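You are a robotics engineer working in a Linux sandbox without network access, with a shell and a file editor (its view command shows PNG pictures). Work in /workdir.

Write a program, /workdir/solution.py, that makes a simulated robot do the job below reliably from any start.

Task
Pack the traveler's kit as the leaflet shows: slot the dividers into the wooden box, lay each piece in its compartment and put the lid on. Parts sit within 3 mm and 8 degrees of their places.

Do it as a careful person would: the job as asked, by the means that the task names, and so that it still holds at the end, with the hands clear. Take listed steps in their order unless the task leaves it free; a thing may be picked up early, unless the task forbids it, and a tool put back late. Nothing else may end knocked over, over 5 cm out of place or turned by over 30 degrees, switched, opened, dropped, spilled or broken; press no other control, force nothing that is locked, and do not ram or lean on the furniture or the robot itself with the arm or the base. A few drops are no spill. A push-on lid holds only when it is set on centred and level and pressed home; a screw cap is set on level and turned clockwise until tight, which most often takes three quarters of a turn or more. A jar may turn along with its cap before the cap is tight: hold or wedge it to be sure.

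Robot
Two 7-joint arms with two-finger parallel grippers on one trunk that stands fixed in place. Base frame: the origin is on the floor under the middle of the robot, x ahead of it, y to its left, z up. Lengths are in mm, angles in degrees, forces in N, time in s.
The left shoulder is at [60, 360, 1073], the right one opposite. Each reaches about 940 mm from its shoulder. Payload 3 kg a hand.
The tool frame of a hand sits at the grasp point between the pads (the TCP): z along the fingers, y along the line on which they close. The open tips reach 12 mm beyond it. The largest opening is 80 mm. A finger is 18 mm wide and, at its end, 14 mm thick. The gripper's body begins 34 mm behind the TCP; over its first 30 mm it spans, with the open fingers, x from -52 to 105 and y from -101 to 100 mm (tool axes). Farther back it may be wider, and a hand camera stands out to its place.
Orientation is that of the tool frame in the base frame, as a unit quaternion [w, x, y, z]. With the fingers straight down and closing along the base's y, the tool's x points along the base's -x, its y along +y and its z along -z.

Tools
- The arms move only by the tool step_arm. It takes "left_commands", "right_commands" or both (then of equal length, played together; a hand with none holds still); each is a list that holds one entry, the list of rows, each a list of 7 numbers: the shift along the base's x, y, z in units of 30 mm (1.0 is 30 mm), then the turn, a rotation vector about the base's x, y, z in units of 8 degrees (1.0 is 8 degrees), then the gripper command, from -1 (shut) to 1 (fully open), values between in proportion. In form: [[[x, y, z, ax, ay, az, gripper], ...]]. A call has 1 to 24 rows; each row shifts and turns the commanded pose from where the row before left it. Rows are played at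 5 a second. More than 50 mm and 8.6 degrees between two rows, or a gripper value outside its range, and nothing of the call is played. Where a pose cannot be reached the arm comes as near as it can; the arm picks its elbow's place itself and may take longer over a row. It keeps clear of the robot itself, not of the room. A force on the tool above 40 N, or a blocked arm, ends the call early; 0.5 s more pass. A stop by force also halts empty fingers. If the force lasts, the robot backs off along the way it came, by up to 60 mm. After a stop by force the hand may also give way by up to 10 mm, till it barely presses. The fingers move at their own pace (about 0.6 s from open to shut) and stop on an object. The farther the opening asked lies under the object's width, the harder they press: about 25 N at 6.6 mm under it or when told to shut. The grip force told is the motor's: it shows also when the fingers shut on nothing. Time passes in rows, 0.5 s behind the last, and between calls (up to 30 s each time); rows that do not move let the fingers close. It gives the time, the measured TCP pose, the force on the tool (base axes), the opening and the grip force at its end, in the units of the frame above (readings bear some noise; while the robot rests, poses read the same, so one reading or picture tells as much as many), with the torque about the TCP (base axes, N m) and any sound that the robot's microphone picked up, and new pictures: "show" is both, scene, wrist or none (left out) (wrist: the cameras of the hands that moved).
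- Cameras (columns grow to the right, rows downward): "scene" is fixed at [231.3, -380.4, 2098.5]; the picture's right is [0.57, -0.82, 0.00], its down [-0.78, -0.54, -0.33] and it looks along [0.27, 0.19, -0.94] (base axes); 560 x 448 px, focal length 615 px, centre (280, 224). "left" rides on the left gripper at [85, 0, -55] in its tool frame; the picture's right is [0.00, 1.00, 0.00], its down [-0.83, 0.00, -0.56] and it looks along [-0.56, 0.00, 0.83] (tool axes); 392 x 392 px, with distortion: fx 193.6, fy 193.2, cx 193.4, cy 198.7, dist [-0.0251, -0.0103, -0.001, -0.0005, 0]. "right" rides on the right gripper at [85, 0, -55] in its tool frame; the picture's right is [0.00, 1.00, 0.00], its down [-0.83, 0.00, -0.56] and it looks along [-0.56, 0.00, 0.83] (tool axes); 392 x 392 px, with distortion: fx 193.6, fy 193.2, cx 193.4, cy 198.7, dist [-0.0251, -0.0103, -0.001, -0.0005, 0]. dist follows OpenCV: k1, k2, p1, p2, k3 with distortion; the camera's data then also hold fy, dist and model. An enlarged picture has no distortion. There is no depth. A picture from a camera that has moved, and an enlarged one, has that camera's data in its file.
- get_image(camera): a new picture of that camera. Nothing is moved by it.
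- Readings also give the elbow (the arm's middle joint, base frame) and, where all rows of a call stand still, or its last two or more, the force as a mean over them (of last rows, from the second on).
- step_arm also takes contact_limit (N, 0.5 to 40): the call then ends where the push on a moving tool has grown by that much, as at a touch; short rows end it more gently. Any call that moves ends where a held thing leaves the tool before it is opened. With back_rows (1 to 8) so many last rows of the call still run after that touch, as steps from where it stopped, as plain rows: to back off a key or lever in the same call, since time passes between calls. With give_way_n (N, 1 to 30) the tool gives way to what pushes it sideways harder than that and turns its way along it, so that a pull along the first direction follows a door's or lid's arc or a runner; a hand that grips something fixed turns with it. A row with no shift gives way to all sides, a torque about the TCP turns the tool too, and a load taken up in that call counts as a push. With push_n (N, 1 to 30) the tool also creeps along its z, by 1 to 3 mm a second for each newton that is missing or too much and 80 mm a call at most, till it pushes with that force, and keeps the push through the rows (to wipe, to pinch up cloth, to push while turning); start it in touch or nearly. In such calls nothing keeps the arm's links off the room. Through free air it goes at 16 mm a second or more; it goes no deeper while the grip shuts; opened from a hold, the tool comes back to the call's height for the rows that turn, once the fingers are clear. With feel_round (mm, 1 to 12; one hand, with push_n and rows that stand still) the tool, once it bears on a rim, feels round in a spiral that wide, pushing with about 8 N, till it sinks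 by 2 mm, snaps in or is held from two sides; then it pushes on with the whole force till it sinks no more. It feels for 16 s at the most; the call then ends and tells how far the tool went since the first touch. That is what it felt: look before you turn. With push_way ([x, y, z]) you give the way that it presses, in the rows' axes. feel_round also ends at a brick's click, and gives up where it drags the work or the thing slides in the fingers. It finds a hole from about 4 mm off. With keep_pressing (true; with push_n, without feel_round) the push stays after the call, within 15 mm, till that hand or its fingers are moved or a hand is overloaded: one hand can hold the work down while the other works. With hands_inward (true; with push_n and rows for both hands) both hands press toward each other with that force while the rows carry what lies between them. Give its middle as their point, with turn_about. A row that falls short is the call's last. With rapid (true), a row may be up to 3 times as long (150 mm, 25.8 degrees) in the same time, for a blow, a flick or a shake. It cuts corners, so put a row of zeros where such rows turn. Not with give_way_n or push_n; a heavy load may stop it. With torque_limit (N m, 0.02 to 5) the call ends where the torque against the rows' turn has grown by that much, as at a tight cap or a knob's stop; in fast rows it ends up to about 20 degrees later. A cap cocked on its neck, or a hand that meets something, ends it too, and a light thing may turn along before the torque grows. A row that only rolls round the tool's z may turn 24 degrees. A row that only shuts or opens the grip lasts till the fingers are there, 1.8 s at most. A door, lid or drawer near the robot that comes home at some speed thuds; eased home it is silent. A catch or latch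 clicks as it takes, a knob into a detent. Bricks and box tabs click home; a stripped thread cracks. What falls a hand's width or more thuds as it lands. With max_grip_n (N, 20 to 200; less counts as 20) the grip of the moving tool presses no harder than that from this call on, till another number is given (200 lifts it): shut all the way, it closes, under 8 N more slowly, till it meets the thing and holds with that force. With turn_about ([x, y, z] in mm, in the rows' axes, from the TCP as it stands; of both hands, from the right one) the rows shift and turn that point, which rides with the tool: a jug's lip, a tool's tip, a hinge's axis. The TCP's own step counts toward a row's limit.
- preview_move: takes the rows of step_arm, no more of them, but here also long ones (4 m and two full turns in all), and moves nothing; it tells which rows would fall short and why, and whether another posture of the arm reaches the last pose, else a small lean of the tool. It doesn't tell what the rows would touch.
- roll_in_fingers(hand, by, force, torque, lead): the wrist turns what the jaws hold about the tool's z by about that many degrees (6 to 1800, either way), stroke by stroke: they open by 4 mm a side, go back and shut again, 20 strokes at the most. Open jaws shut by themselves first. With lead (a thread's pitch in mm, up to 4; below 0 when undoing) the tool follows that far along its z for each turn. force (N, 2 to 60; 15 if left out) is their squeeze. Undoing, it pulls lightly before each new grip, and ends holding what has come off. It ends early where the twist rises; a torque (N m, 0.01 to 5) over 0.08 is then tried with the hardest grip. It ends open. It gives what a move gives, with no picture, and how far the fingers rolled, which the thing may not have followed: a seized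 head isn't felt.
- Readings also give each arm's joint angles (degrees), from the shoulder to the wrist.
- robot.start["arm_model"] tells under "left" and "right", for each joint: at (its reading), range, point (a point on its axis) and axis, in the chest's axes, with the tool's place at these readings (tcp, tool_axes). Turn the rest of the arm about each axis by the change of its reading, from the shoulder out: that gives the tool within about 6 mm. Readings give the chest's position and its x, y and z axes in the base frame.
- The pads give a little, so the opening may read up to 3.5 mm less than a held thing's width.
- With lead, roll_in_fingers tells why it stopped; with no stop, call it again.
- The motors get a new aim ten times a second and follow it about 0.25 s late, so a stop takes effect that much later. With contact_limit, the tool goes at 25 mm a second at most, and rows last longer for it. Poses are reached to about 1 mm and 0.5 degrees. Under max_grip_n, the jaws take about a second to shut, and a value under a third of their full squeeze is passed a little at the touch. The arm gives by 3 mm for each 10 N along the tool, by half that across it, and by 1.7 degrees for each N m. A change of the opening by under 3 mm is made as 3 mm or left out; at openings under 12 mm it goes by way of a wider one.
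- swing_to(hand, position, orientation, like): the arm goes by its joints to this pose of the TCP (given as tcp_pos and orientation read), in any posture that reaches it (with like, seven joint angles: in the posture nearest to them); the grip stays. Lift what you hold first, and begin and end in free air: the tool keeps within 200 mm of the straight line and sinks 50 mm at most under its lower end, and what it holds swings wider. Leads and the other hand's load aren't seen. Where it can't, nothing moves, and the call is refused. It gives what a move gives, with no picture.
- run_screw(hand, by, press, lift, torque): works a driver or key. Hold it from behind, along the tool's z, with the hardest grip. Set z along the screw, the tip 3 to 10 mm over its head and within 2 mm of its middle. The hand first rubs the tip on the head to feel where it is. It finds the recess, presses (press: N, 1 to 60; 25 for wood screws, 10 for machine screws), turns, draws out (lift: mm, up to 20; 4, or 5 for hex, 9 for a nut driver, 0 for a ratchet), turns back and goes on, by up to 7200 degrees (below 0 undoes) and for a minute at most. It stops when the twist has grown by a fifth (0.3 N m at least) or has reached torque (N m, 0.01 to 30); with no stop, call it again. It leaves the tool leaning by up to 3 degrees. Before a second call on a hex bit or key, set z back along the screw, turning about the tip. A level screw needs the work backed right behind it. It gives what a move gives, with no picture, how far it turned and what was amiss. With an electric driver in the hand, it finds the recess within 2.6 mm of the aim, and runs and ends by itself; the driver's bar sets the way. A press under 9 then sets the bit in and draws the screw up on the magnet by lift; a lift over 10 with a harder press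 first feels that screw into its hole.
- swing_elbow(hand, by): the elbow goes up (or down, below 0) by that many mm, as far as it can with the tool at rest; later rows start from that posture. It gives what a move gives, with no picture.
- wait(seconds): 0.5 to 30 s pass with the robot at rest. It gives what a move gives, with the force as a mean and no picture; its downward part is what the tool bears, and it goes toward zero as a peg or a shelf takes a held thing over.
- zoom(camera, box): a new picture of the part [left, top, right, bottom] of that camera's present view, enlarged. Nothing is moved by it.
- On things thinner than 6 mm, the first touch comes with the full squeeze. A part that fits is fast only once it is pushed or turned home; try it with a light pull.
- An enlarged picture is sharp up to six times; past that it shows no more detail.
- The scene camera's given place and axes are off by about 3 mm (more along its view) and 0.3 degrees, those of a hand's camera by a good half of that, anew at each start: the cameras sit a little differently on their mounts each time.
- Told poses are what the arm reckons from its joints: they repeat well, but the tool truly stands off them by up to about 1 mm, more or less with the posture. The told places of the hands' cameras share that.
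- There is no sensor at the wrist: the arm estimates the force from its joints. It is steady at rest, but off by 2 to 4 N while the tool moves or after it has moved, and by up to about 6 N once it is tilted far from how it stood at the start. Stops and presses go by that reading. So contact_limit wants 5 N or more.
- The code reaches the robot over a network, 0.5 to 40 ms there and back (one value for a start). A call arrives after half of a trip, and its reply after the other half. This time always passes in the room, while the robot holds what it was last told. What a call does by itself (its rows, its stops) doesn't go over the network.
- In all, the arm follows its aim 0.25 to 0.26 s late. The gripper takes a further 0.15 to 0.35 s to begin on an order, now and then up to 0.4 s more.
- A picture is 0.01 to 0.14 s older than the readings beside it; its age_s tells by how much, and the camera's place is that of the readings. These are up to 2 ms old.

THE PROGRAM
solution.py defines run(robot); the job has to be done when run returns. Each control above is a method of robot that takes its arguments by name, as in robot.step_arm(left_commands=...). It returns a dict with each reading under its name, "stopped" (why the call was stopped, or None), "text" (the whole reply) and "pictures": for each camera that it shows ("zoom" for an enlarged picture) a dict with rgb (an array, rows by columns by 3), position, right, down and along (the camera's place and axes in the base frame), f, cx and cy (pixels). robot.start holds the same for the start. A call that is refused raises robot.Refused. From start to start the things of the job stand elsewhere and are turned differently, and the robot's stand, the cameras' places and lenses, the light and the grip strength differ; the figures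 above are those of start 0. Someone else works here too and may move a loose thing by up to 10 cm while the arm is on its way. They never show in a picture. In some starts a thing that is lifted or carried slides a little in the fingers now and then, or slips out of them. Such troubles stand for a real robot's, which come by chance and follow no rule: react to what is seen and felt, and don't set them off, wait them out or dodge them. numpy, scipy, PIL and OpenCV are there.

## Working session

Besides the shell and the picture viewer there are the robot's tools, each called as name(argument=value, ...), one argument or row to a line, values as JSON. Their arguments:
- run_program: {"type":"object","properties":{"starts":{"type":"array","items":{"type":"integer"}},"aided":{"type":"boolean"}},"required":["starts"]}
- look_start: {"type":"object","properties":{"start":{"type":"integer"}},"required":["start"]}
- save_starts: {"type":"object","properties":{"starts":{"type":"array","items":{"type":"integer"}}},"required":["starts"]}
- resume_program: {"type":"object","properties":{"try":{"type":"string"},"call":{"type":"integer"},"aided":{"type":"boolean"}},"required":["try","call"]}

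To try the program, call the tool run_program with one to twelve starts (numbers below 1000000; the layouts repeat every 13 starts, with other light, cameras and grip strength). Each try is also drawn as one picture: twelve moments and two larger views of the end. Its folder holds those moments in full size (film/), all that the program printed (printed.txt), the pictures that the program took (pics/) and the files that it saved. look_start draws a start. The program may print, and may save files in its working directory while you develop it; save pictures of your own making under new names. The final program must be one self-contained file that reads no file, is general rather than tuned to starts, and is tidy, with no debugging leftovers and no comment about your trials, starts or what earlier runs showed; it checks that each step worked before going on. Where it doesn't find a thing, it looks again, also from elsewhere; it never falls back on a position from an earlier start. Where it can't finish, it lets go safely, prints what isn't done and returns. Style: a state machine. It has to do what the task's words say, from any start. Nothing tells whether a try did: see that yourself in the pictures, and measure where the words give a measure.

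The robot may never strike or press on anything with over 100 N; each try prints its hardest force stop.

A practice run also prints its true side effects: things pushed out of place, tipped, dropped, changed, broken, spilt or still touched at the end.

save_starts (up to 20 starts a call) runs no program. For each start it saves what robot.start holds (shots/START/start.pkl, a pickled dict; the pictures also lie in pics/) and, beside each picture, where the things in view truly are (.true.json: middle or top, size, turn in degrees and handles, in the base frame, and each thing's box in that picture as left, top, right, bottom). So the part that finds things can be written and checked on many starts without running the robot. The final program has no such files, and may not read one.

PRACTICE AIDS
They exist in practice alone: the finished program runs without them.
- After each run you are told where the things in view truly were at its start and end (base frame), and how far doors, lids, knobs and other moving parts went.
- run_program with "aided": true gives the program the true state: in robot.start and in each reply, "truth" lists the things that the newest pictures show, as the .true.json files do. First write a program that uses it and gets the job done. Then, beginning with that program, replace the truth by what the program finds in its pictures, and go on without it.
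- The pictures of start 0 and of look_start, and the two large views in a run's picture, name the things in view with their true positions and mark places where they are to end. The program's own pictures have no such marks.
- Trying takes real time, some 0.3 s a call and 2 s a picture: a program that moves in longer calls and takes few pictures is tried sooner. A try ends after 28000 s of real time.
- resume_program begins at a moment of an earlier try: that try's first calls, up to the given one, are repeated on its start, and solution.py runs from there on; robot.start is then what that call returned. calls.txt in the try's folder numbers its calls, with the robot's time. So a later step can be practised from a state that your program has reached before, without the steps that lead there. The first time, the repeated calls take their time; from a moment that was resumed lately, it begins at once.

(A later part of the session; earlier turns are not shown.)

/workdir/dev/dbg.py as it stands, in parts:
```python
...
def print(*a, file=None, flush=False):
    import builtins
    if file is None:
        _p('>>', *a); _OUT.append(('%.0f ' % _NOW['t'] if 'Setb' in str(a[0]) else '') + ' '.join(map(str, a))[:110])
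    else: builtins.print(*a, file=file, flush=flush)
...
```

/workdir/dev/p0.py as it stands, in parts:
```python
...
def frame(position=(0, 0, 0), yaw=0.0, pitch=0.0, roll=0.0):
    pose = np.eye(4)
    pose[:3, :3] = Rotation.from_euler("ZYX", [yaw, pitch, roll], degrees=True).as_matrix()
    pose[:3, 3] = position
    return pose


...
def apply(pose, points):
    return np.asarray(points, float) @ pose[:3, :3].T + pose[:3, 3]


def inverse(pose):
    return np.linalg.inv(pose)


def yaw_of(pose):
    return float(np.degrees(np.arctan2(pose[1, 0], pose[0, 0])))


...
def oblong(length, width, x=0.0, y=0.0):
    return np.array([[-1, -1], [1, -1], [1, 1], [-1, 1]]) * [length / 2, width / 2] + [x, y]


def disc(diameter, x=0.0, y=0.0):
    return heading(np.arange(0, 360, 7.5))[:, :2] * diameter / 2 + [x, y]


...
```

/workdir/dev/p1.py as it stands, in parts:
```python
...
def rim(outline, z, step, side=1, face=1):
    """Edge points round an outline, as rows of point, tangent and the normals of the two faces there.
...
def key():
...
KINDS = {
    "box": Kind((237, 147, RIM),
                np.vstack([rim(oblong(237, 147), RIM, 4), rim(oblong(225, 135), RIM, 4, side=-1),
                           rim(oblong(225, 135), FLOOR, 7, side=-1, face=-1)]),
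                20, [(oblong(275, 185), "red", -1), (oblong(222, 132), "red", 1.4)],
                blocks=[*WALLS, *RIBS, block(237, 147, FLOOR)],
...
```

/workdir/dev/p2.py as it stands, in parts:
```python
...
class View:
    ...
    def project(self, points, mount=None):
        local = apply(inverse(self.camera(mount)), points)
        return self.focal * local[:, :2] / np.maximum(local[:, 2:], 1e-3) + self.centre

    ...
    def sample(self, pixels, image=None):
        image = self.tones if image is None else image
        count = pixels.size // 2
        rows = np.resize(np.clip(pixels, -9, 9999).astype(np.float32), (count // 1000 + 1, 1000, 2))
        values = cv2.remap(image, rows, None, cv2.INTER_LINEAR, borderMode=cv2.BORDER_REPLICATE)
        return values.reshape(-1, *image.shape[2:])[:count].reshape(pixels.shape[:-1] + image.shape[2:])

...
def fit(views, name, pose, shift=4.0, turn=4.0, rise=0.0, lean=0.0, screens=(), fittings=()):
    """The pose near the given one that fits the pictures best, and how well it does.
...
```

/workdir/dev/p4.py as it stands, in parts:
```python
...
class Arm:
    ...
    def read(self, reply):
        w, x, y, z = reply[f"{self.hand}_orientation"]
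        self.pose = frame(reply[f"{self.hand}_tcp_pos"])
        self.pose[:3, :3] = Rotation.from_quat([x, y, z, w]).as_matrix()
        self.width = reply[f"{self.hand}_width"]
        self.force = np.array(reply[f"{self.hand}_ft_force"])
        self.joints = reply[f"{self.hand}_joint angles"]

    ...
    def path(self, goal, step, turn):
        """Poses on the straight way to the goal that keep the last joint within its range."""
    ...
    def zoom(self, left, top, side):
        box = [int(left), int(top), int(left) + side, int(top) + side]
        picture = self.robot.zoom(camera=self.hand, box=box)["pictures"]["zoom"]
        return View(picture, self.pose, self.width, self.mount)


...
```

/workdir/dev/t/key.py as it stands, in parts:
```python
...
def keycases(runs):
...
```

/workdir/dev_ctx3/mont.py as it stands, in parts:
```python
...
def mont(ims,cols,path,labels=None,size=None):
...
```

View /workdir/view/a.png

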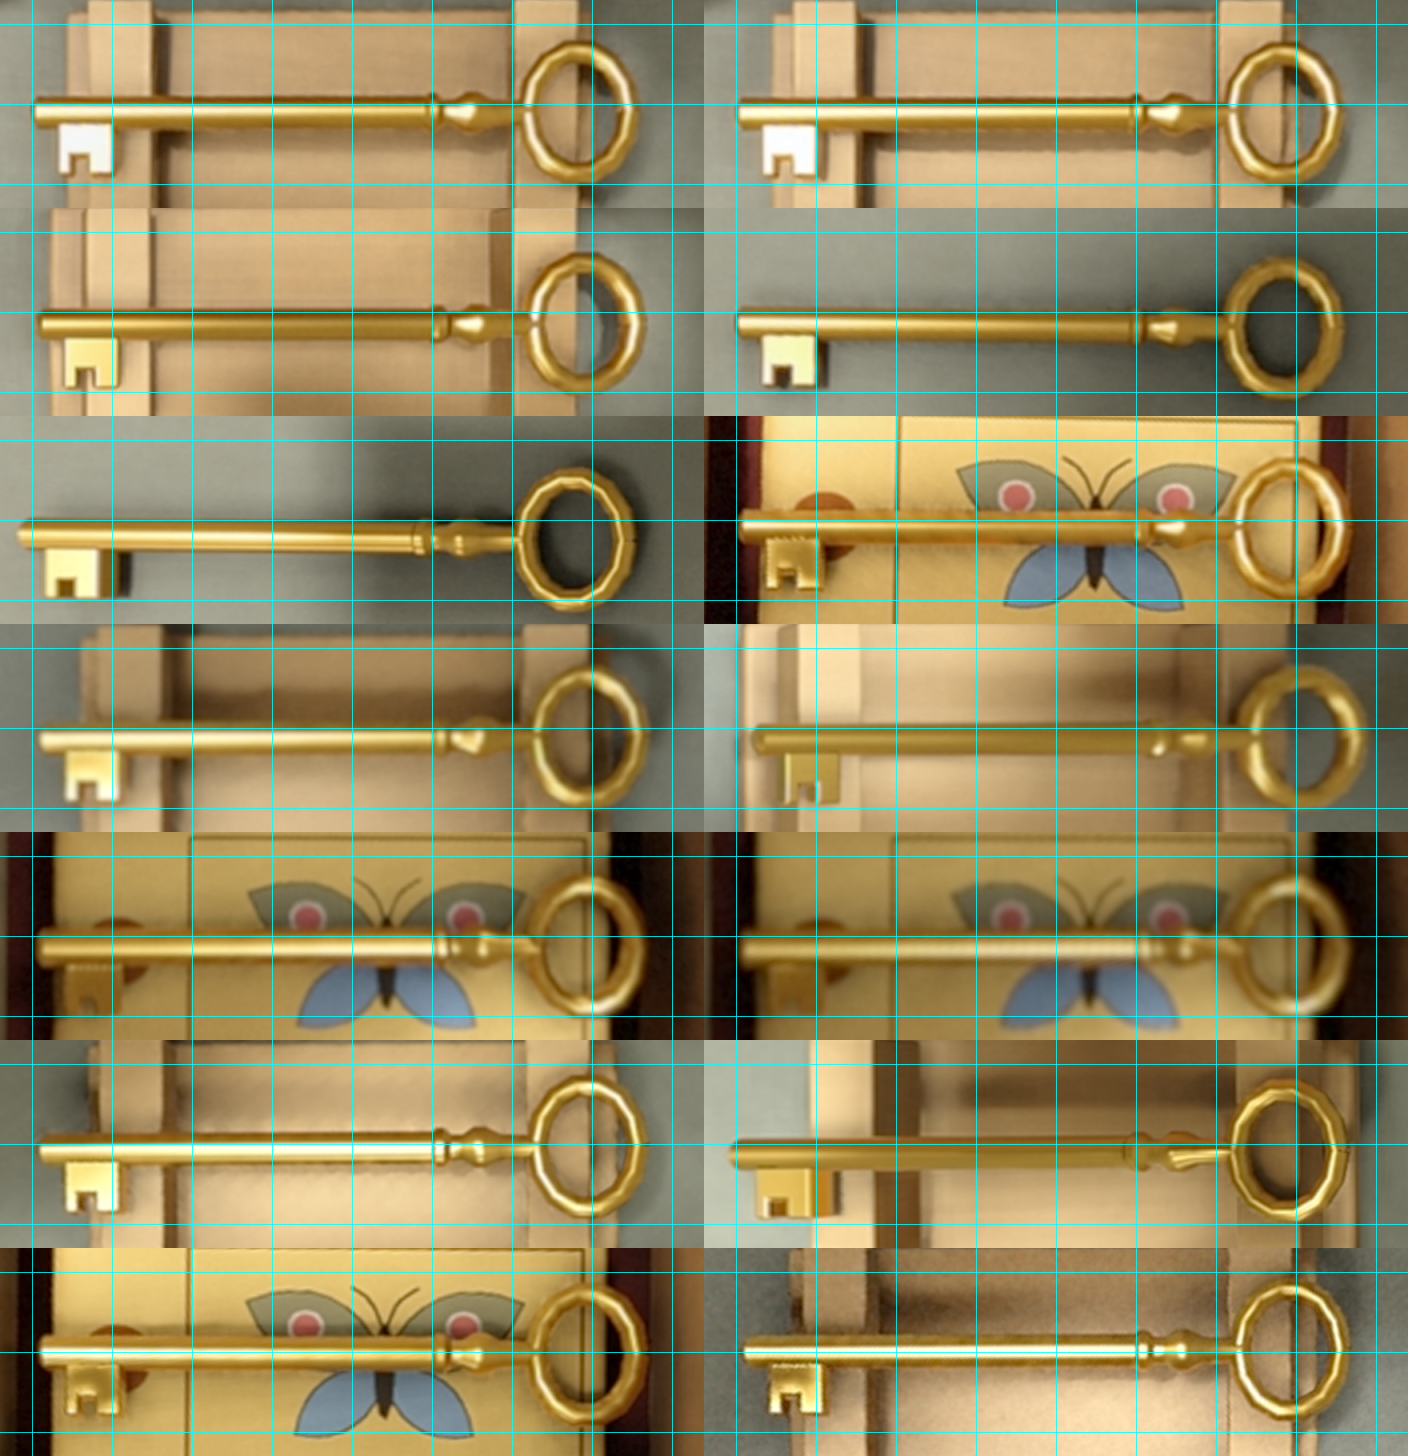

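```bash
cd /workdir && ls start0/pics shots/0/pics 2>/dev/null | head -30; python3 - <<'EOF'
import json,glob
for f in glob.glob('/workdir/shots/0/pics/*scene*.true.json')+glob.glob('/workdir/start0/pics/*scene*.json'):
    d=json.load(open(f))
    print(f)
    if isinstance(d,list):
        for t in d: print({k:v for k,v in t.items() if k not in('box',)})
    else:
        for k,v in d.items():
            if isinstance(v,list) and v and isinstance(v[0],dict):
                for t in v: print({k:v for k,v in t.items() if k not in('box',)})
            else: print(k,v)
EOF
```

```text
shots/0/pics:
000_left.json
000_left.png
000_left.true.json
000_right.json
000_right.png
000_right.true.json
000_scene.json
000_scene.png
000_scene.true.json

start0/pics:
000_left.json
000_left.png
000_right.json
000_right.png
000_scene.json
000_scene.png
/workdir/shots/0/pics/000_scene.true.json
time_s 0.0
{'name': 'keepsake box', 'centre': [772.0, -143.0, 760.0], 'size': [237.0, 147.0, 40.0], 'yaw': -89.0, 'tilt': 0, 'foot_top_z': [740.0, 780.0]}
{'name': 'long divider', 'centre': [668.0, 153.0, 755.0], 'size': [224.0, 3.0, 22.0], 'yaw': -99.0, 'tilt': 0, 'foot_top_z': [744.0, 766.0]}
{'name': 'short divider', 'centre': [601.0, 164.0, 755.0], 'size': [134.0, 3.0, 22.0], 'yaw': -99.0, 'tilt': 0, 'foot_top_z': [744.0, 766.0]}
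{'name': 'short divider', 'centre': [634.0, 158.0, 755.0], 'size': [134.0, 3.0, 22.0], 'yaw': -99.0, 'tilt': 0, 'foot_top_z': [744.0, 766.0]}
{'name': 'bee seal tin', 'centre': [771.0, -343.0, 748.0], 'size': [40.0, 40.0, 16.0], 'yaw': 51.0, 'tilt': 0, 'foot_top_z': [740.0, 756.0]}
{'name': 'tree seal tin', 'centre': [694.0, -400.0, 748.0], 'size': [40.0, 40.0, 16.0], 'yaw': 107.0, 'tilt': 0, 'foot_top_z': [740.0, 756.0]}
{'name': 'teal washi tape', 'centre': [836.0, -382.0, 747.0], 'size': [35.0, 35.0, 15.0], 'yaw': -91.0, 'tilt': 0, 'foot_top_z': [740.0, 755.0]}
{'name': 'postage stamp box', 'centre': [629.0, -236.0, 748.0], 'size': [46.0, 33.0, 16.0], 'yaw': -45.0, 'tilt': 0, 'foot_top_z': [740.0, 756.0]}
{'name': 'pink ticket bundle', 'centre': [592.0, -390.0, 748.0], 'size': [64.0, 32.0, 16.0], 'yaw': 144.0, 'tilt': 0, 'foot_top_z': [740.0, 756.0]}
{'name': 'manila tag bundle', 'centre': [644.0, -482.0, 747.0], 'size': [70.0, 35.0, 15.0], 'yaw': 40.0, 'tilt': 0, 'foot_top_z': [740.0, 755.0]}
{'name': 'red washi tape', 'centre': [806.0, -471.0, 747.0], 'size': [35.0, 35.0, 15.0], 'yaw': -8.0, 'tilt': 0, 'foot_top_z': [740.0, 755.0]}
{'name': 'little brass key', 'centre': [615.0, -28.0, 753.0], 'size': [78.0, 20.0, 6.0], 'yaw': -84.0, 'tilt': 0, 'foot_top_z': [751.0, 756.0]}
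{'name': 'keepsake box lid', 'centre': [825.0, 128.0, 756.0], 'size': [237.0, 147.0, 32.0], 'yaw': -89.0, 'tilt': 0, 'foot_top_z': [740.0, 772.0]}
{'name': 'divider rest', 'centre': [634.0, 158.0, 746.0], 'size': [110.0, 100.0, 12.0], 'yaw': -99.0, 'tilt': 0, 'foot_top_z': [740.0, 752.0]}
{'name': 'key rest', 'centre': [613.0, -27.0, 745.0], 'size': [70.0, 32.0, 11.0], 'yaw': -84.0, 'tilt': 0, 'foot_top_z': [740.0, 751.0]}
{'name': 'teal box left front ear', 'centre': [607.0, 387.0, 741.0], 'handles': [[618.0, 365.0, 741.0]], 'moves': 'turns', 'axis': [-1.0, 0.0, 0.0], 'pivot': [606.0, 417.0, 741.0], 'now': -0.0, 'shut_open': [90.0, 0.0]}
/workdir/start0/pics/000_scene.json
position [231.3, -380.4, 2098.5]
right [0.5711, -0.8209, 0.0]
down [-0.7751, -0.5393, -0.3292]
along [0.2702, 0.188, -0.9443]
f 615.4
cx 280.0
cy 224.0
age_s 0.12
```

View /workdir/start0/pics/000_scene.png

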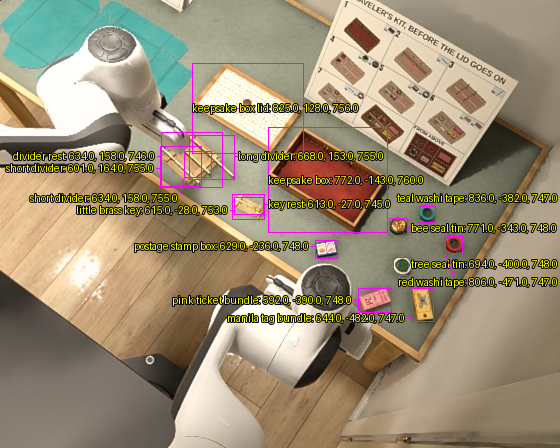

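```bash
cd /workdir && ls runs/018_start1 runs/018_start1/film; ls start0; ls
```

```text
runs/018_start1:
calls.txt
film
film.png
log.pkl
log.txt
pics
printed.txt
solution.py

runs/018_start1/film:
00_0s.png
01_21s.png
02_71s.png
03_94s.png
04_135s.png
05_169s.png
06_236s.png
07_293s.png
08_406s.png
09_504s.png
10_656s.png
11_718s.png
pics
dev
dev_ctx3
pics
runs
shots
solution.py
start0
view
```

```bash
cd /workdir; ls view pics | head -60
```

```text
pics:

view:
a.png
b.png
lay0.png
lay1.png
lay2.png
m0.png
m1.png
m2.png
```

```bash
cd /workdir && for d in runs/00[2-7]*; do echo $d $(ls $d/pics/*.png | wc -l); done; ls runs/002_start2/pics/*.png runs/003_start2/pics/*.png | head -60; cat dev/e1.py | head -50; cat dev/mont.py
```

```text
runs/002_start2 13
runs/003_start2 19
runs/004_start2 55
runs/005_start2 16
runs/006_start2 13
runs/007_start3 3
runs/002_start2/pics/000_left.png
runs/002_start2/pics/000_right.png
runs/002_start2/pics/000_scene.png
runs/002_start2/pics/001_zoom.png
runs/002_start2/pics/002_zoom.png
runs/002_start2/pics/003_zoom.png
runs/002_start2/pics/004_zoom.png
runs/002_start2/pics/005_zoom.png
runs/002_start2/pics/006_zoom.png
runs/002_start2/pics/007_zoom.png
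runs/002_start2/pics/008_zoom.png
runs/002_start2/pics/009_zoom.png
runs/002_start2/pics/010_zoom.png
runs/003_start2/pics/000_left.png
runs/003_start2/pics/000_right.png
runs/003_start2/pics/000_scene.png
runs/003_start2/pics/008_right.png
runs/003_start2/pics/008_scene.png
runs/003_start2/pics/009_right.png
runs/003_start2/pics/009_scene.png
runs/003_start2/pics/010_zoom.png
runs/003_start2/pics/011_zoom.png
runs/003_start2/pics/012_zoom.png
runs/003_start2/pics/013_zoom.png
runs/003_start2/pics/014_zoom.png
runs/003_start2/pics/015_zoom.png
runs/003_start2/pics/016_zoom.png
runs/003_start2/pics/017_zoom.png
runs/003_start2/pics/018_zoom.png
runs/003_start2/pics/019_zoom.png
runs/003_start2/pics/020_zoom.png
runs/003_start2/pics/021_zoom.png
def run(robot):
    a=A(robot)
    for P,t in (([850,-360,760],0),([860,-360,760],0),([900,-360,760],0),([900,-360,760],20),([933,-458,757],35),([911,-113,757],40),([911,-113,757],48)):
        az=np.degrees(np.arctan2(P[1]+360,P[0]-60))
        R=Rz(az)@Ry(-t)@DOWN
        r=robot.preview_move(right_commands=[a.rows('right',P,R,step=100,ang=20)])
        print(P,t,r['text'], [k for k in r])
    a.go('right',[700,-170,960],Ry(-22)@DOWN,show='both')
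    a.go('right',[840,-170,900],Ry(-28)@DOWN,show='both')
    for y in range(0,392-97,98):
        for x in range(0,392-97,98):
            if y<290: robot.zoom(camera='right',box=[x,y,x+98,y+98])
import cv2,numpy as np
def mont(ims,cols,path,labels=None,size=None):
    L=[]
    for i,im in enumerate(ims):
        im=np.ascontiguousarray(im).copy()
        if im.ndim==2: im=np.dstack([im]*3)
        im=np.clip(im,0,255).astype(np.uint8)
        if size: im=cv2.resize(im,size if isinstance(size,tuple) else (size,size),interpolation=cv2.INTER_AREA)
        if labels: cv2.putText(im,str(labels[i]),(3,14),0,.45,(255,255,0),1)
        L.append(im)
    h=max(i.shape[0] for i in L); w=max(i.shape[1] for i in L)
    rows=(len(L)+cols-1)//cols; M=np.zeros((rows*h,cols*w,3),np.uint8)
    for i,im in enumerate(L): M[i//cols*h:i//cols*h+im.shape[0],i%cols*w:i%cols*w+im.shape[1]]=im
    cv2.imwrite(path if path.startswith('/') else '/workdir/view/'+path,M[...,::-1])
```

```bash
cd /workdir && python3 - <<'EOF'
import sys,glob,cv2; sys.path.insert(0,'dev')
from mont import mont
fs=sorted(glob.glob('runs/003_start2/pics/*zoom.png'))+sorted(glob.glob('runs/004_start2/pics/*zoom.png'))[:24]
mont([cv2.imread(f)[...,::-1] for f in fs],9,'a.png',[f[5:8]+f[-13:-9] for f in fs],150)
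EOF
```

```text
(no output)
```

View /workdir/view/a.png

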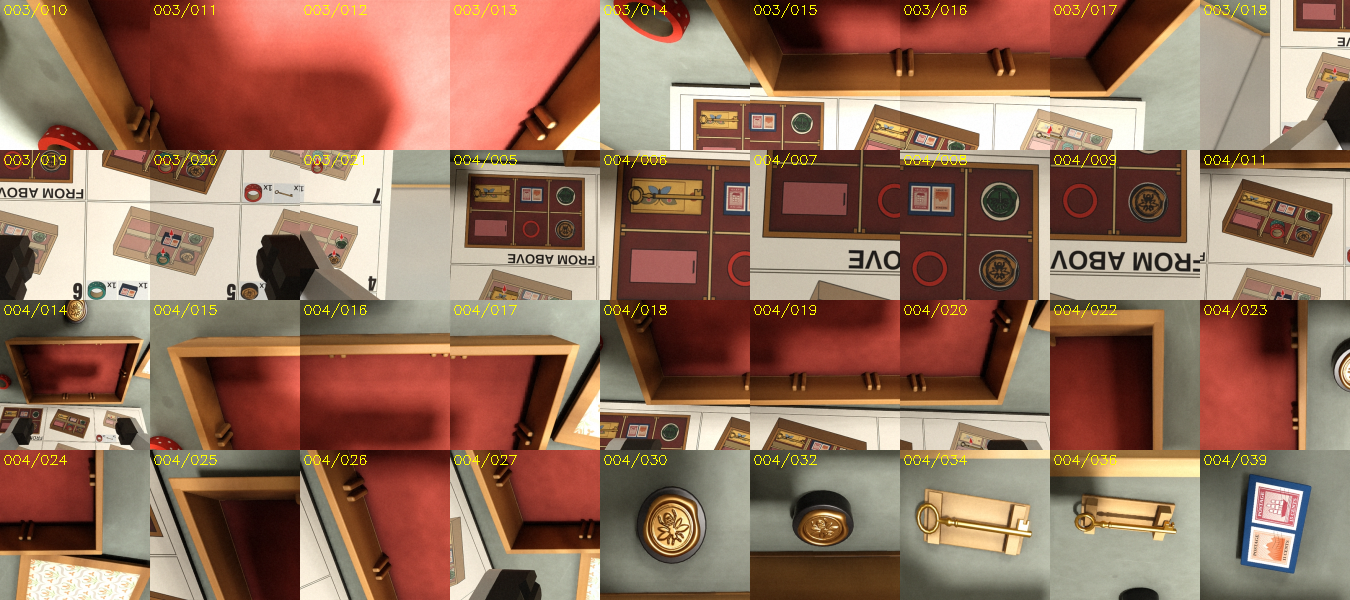

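```bash
cd /workdir && python3 - <<'EOF'
import sys,glob,cv2,json,numpy as np; sys.path.insert(0,'dev')
from mont import mont
for n in ('005','006'): print(json.load(open(f'runs/004_start2/pics/{n}_zoom.json')))
ims=[cv2.imread(f'runs/004_start2/pics/{n}_zoom.png')[...,::-1] for n in ('005','006')]
print(ims[0].shape)
ims=[cv2.resize((255*(i/255.)**.7).astype(np.uint8),None,fx=2,fy=2,interpolation=cv2.INTER_CUBIC) for i in ims]
mont(ims,2,'a.png')
EOF
```

```text
{'position': [781.9, -287.0, 902.8], 'right': [-0.0031, 1.0, -0.0002], 'down': [0.5831, 0.0019, 0.8123], 'along': [0.8123, 0.0025, -0.5831], 'f': 573.6, 'cx': 198.3, 'cy': 150.9, 'age_s': 0.017}
{'position': [781.9, -287.0, 902.8], 'right': [-0.0031, 1.0, -0.0002], 'down': [0.5832, 0.0019, 0.8123], 'along': [0.8123, 0.0025, -0.5832], 'f': 1162.5, 'cx': 351.7, 'cy': 196.8, 'age_s': 0.027}
(392, 392, 3)
```

View /workdir/view/a.png

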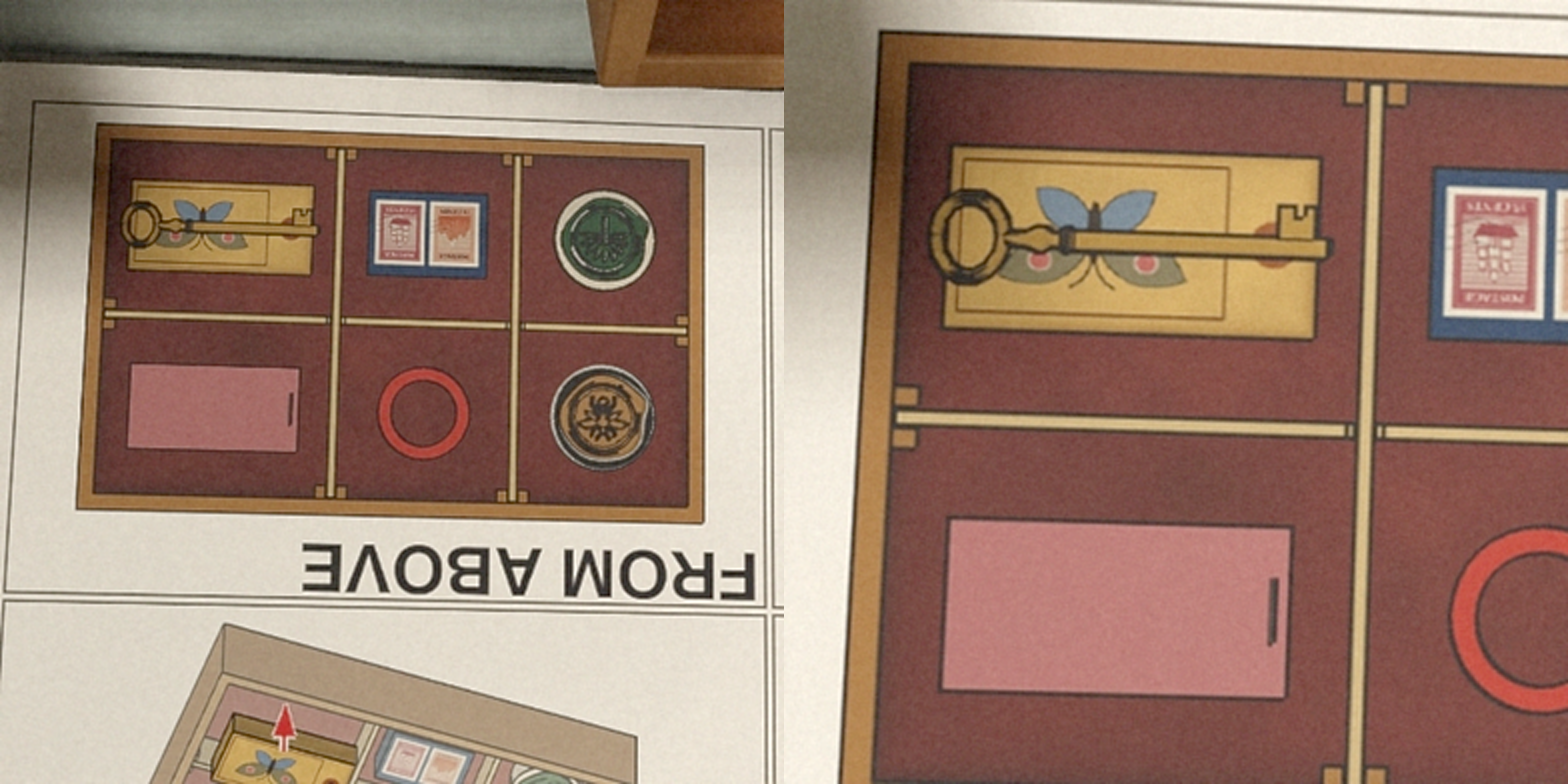

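```bash
cd /workdir && cat > dev/t/leaf.py <<'EOF'
import sys,glob,cv2,json,numpy as np
from scipy.optimize import minimize
def load(n):
    j=json.load(open(f'/workdir/runs/004_start2/pics/{n}_zoom.json')); im=cv2.imread(f'/workdir/runs/004_start2/pics/{n}_zoom.png')[...,::-1]
    K=np.array([[j['f'],0,j['cx']],[0,j['f'],j['cy']],[0,0,1]]); return im,K
im,K=load('005')
src=np.float32([[118.5,-73.5],[-118.5,-73.5],[-118.5,73.5],[118.5,73.5]])
dst=(np.float32([(98,123),(705,146),(703,523),(77,509)])+.5)/2-.5
g=im.mean(2).astype(np.float32)
def samp(g,H,P):
    u=cv2.perspectiveTransform(np.float32(P)[None],H); return cv2.remap(g,u,None,cv2.INTER_CUBIC)[0]
t=np.linspace(.05,.95,200)[:,None]
P=np.vstack([src[i]*(1-t)+src[(i+1)%4]*t for i in range(4)])
S=7
X,Y=np.meshgrid(np.arange(-122,122,1/S),np.arange(77,-77,-1/S))
H=cv2.getPerspectiveTransform(src,dst)
out=np.zeros((*X.shape,3),np.uint8)
for n in ('005','006','007','008','009'):
    i2,K2=load(n); H2=K2@np.linalg.inv(K)@H
    u=cv2.perspectiveTransform(np.float32(np.stack([X,Y],-1)),H2)
    ok=((u>1)&(u<390)).all(-1); r=cv2.remap(i2,u,None,cv2.INTER_CUBIC)
    out[ok]=r[ok]
G=np.log(out.mean(2)+10)
def prof(axis,c0,c1):
    if axis=='x': p=G[(Y[:,0]>c0)&(Y[:,0]<c1)].mean(0); c=X[0]
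    else: p=G[:,(X[0]>c0)&(X[0]<c1)].mean(1); c=Y[:,0]
    d=cv2.GaussianBlur(p[None],(0,0),6)[0]-cv2.GaussianBlur(p[None],(0,0),1.2)[0]
    i=[k for k in range(1,len(d)-1) if d[k]>d[k-1] and d[k]>=d[k+1] and d[k]>0.06]
    print(axis,c0,c1,np.round(c[i],1).tolist())
prof('x',-35.5,-33.5);prof('x',-50,-48);prof('x',-21,-19);prof('x',33,36);prof('x',45,48)
prof('y',-81,-78);prof('y',-12,-9);prof('y',10,11.5);prof('y',50,52);prof('y',38.5,39.5);prof('y',99,101)
cv2.imwrite('/workdir/view/a.png',(255*(out[...,::-1]/255.)**.7).astype(np.uint8))
EOF
python3 dev/t/leaf.py
```

```text
x -35.5 -33.5 [-118.1, -112.1, -99.0, -94.9, -93.1, -91.3, -89.9, -80.4, -78.6, -75.7, -68.0, -65.9, -62.1, -59.3, -46.1, -42.9, -33.0, -30.3, -27.1, -23.9, -17.9, -13.1, -9.9, -9.1, -5.9, -0.1, 2.4, 4.3, 7.9, 11.1, 13.0, 22.7, 26.0, 32.4, 80.6, 82.0, 83.0, 93.3, 95.1, 101.9, 104.6, 107.6, 112.7, 118.7]
x -50 -48 [-118.0, -112.0, -92.9, -85.6, -72.7, -64.6, -46.0, -42.7, -32.9, 13.1, 21.0, 22.7, 26.0, 34.4, 52.0, 101.9, 104.4, 107.6, 112.7, 118.7]
x -21 -19 [-118.1, -112.1, -93.1, -83.9, -65.1, -46.1, -42.9, -33.0, 13.0, 20.1, 22.7, 26.0, 34.3, 52.0, 101.7, 104.4, 112.7, 118.7]
x 33 36 [-118.1, -112.0, -99.4, -97.6, -96.0, -93.0, -91.4, -89.9, -84.7, -81.3, -76.9, -72.9, -68.1, -66.7, -65.9, -62.0, -60.6, -58.1, -46.1, -42.9, -27.4, -22.3, 2.4, 7.7, 22.9, 26.1, 37.6, 40.4, 101.7, 113.0, 118.9]
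x 45 48 [-118.1, -112.1, -93.3, -84.6, -73.6, -65.7, -61.7, -46.1, -42.9, -23.6, 3.4, 22.9, 26.1, 37.6, 101.7, 112.9, 118.9]
y -81 -78 [73.6, 67.4, 54.7, 53.1, 51.4, 48.6, 46.9, 45.3, 41.0, 37.9, 34.4, 32.1, 29.6, 26.7, 23.7, 22.3, 21.4, 17.9, 16.0, 13.6, 1.6, -1.6, -14.7, -18.9, -21.7, -23.6, -26.1, -33.1, -35.3, -37.1, -43.9, -46.7, -48.0, -51.0, -54.4, -67.4, -73.4]
y -12 -9 [73.6, 67.6, 52.0, 46.9, 22.1, 17.0, 1.6, -1.6, -17.9, -21.7, -48.0, -50.9, -67.3, -73.3]
y 10 11.5 [73.4, 67.4, 1.6, -1.6, -17.9, -21.7, -47.9, -51.0, -67.3, -73.3]
y 50 52 [73.4, 67.4, 50.7, 18.4, 1.4, -1.6, -13.9, -17.0, -32.6, -36.6, -52.1, -67.4, -73.4]
y 38.5 39.5 [73.4, 67.4, 65.3, 50.7, 18.4, 1.4, -1.6, -14.3, -17.0, -32.6, -36.3, -40.4, -42.4, -52.1, -67.4, -73.4]
y 99 101 [73.4, 67.4, 50.7, 18.3, 1.6, -1.6, -12.3, -17.0, -20.4, -25.7, -27.0, -28.4, -40.9, -43.4, -49.4, -52.1, -67.3, -73.3]
```

View /workdir/view/a.png

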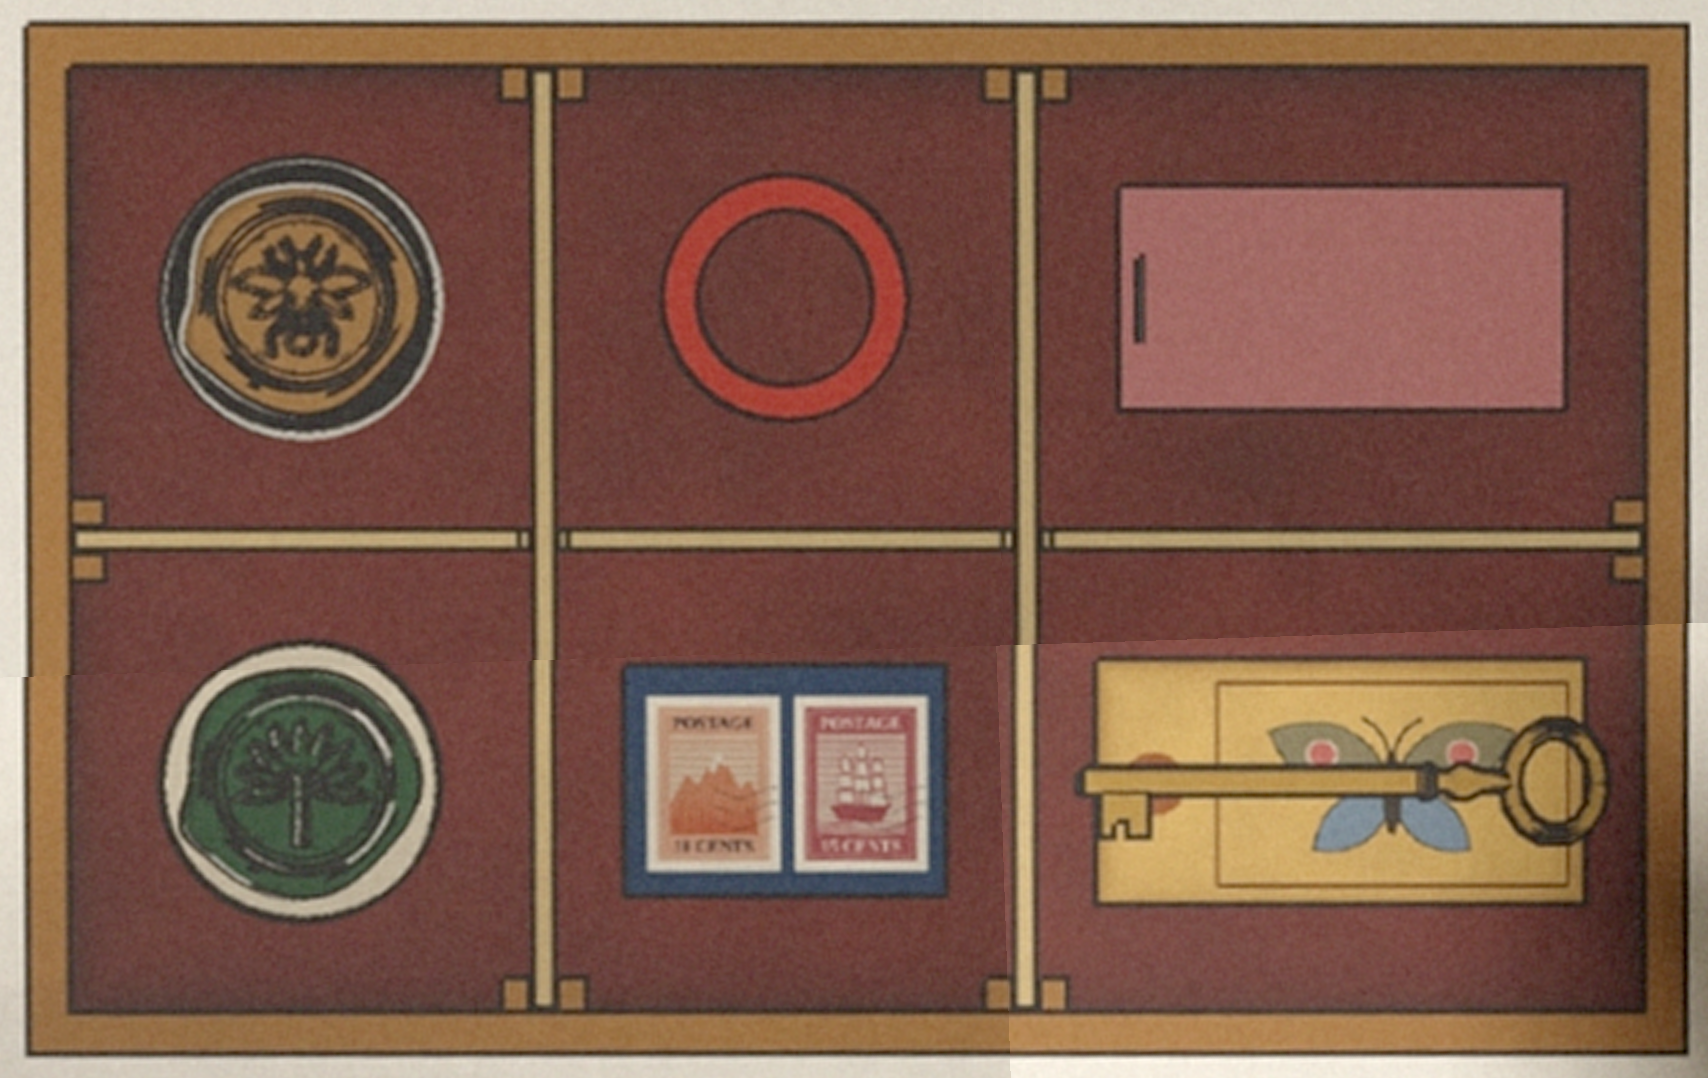

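```bash
cd /workdir && cat > dev/t/key2.py <<'EOF'
exec(open('/workdir/dev/t/key.py').read().split("\nif __name__")[0])
C=keycases(['018_start1','018_start9','016_start4','015_start2','014'])
def make(r,tip,xb,a,b,ai,bi,h,x0,x1,yb,hb):
    bow=disc(1)*[a,b]+[xb,0]; hole=disc(1)*[ai,bi]+[xb,0]
    sh=rim(oblong(11-tip,2*r,(11+tip)/2),h,1.2); sh=sh[sh[:,0]<10.9]
    bit=rim(oblong(x1-x0,yb-2,(x0+x1)/2,-(yb+2)/2),hb,1); bit=bit[bit[:,1]<-2.1]
    return np.vstack([sh,rim(bow,h,1),rim(hole,h,1,side=-1),bit])
def tp(t):
    z={753:751,742:740,762:759.7}[int(t['centre'][2])]
    return frame((*t['centre'][:2],z),t['yaw'])@frame((-1.2,-1,0))
def run(p,verbose=False,rise=0):
    KINDS['key'].edges=make(*p); Q=[];E=[]
    for v,t,f,r in C:
        o,q=fit([v],'key',tp(t),2,2,rise); Q.append(q); d=inverse(tp(t))@o; E.append([*d[:3,3],yaw_of(d)])
        if verbose: print(r,int(t['centre'][2]),round(q,2),np.round(E[-1],1))
    return np.mean(Q)
if __name__=='__main__':
    p=np.array([1.95,-37.7,30.1,15,18,10,13,2.2,-34.5,-27.7,7.8,4.0])
    best=run(p,True); print(best)
    for st in (0.4,0.2):
        for i in range(len(p)):
            for sg in (1,-1):
                while True:
                    q=p.copy(); q[i]+=sg*st; s=run(q)
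                    if s>best+0.002: best,p=s,q
                    else: break
        print(st,p.round(2).tolist(),round(best,3),flush=True)
    run(p,True)
EOF
time python3 dev/t/key2.py
```

```text
018_start1 753 0.5 [-0.7  0.1  0.  -0.1]
018_start1 753 0.4 [-0.7 -0.1  0.  -0.1]
018_start1 753 0.58 [-0.2 -0.5  0.   0. ]
018_start1 742 0.76 [-0.7 -0.7  0.  -0.7]
018_start1 742 0.71 [-1.2 -1.1  0.  -0.7]
018_start1 762 0.69 [-0.6 -0.1  0.  -0.3]
018_start9 753 0.36 [ 0.3 -0.4  0.   0.2]
018_start9 753 0.78 [ 1.3 -0.3  0.   0.1]
018_start9 762 0.62 [-0.   0.3  0.  -0.3]
018_start9 762 0.63 [-0.  -0.   0.  -0.7]
016_start4 753 0.53 [0.4 0.7 0.  0.3]
016_start4 753 0.68 [0.4 0.  0.  0.4]
016_start4 762 0.38 [ 0.2  1.7  0.  -1.3]
015_start2 753 0.69 [0.1 1.2 0.  0.1]
015_start2 753 0.84 [0.1 0.5 0.  0.1]
015_start2 762 0.69 [0.7 1.3 0.  0.2]
0.613343953447948
0.4 [1.95, -37.3, 31.3, 13.8, 17.6, 10.0, 13.0, 2.2, -34.1, -27.7, 7.8, 4.0] 0.697
0.2 [1.95, -37.3, 31.3, 13.8, 17.6, 10.0, 13.0, 2.2, -34.1, -27.7, 7.8, 4.0] 0.697
018_start1 753 0.86 [-1.2  0.1  0.  -0. ]
018_start1 753 0.85 [-1.1 -0.   0.  -0. ]
018_start1 753 0.83 [-0.6 -0.5  0.   0. ]
018_start1 742 0.76 [-1.4 -0.7  0.  -0.6]
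018_start1 742 0.74 [-1.8 -1.1  0.  -0.6]
018_start1 762 0.69 [-0.8  0.   0.   0.1]
018_start9 753 0.52 [-0.1 -0.4  0.   0.1]
018_start9 753 0.76 [ 1.  -0.3  0.   0.1]
018_start9 762 0.5 [-0.6 -0.3  0.  -1.4]
018_start9 762 0.62 [-0.7 -0.2  0.  -1.2]
016_start4 753 0.73 [-0.1  0.7  0.   0.5]
016_start4 753 0.77 [-0.5  0.   0.   0.5]
016_start4 762 0.56 [-0.8  2.1  0.  -0.7]
015_start2 753 0.63 [-0.2  1.4  0.   0.4]
015_start2 753 0.71 [-0.8  0.6  0.   0.2]
015_start2 762 0.6 [-1.   1.3  0.   0.2]
real	0m38.367s
user	1m13.626s
sys	0m0.172s
```

```bash
cd /workdir && cat > dev/t/key3.py <<'EOF'
exec(open('/workdir/dev/t/key2.py').read().split("\nif __name__")[0])
ims=[]
for v,t,f,r in [C[i] for i in (0,2,3,5,6,7,8,11,12,15)]:
    X,Y=np.meshgrid(np.arange(-44,44,0.15),np.arange(12,-12,-0.15))
    P=apply(tp(t),np.stack([X,Y,0*X+2.3],-1).reshape(-1,3))
    T=v.sample(v.project(P)).reshape(*X.shape,3)
    a=-T[...,2]; b=T[...,0]
    n=lambda a:np.clip((a-np.percentile(a,2))/np.ptp(np.percentile(a,[2,99])),0,1)*255
    ims+= [n(b),n(a)]
mont(ims,2,'a.png')
EOF
python3 dev/t/key3.py
```

```text
(no output)
```

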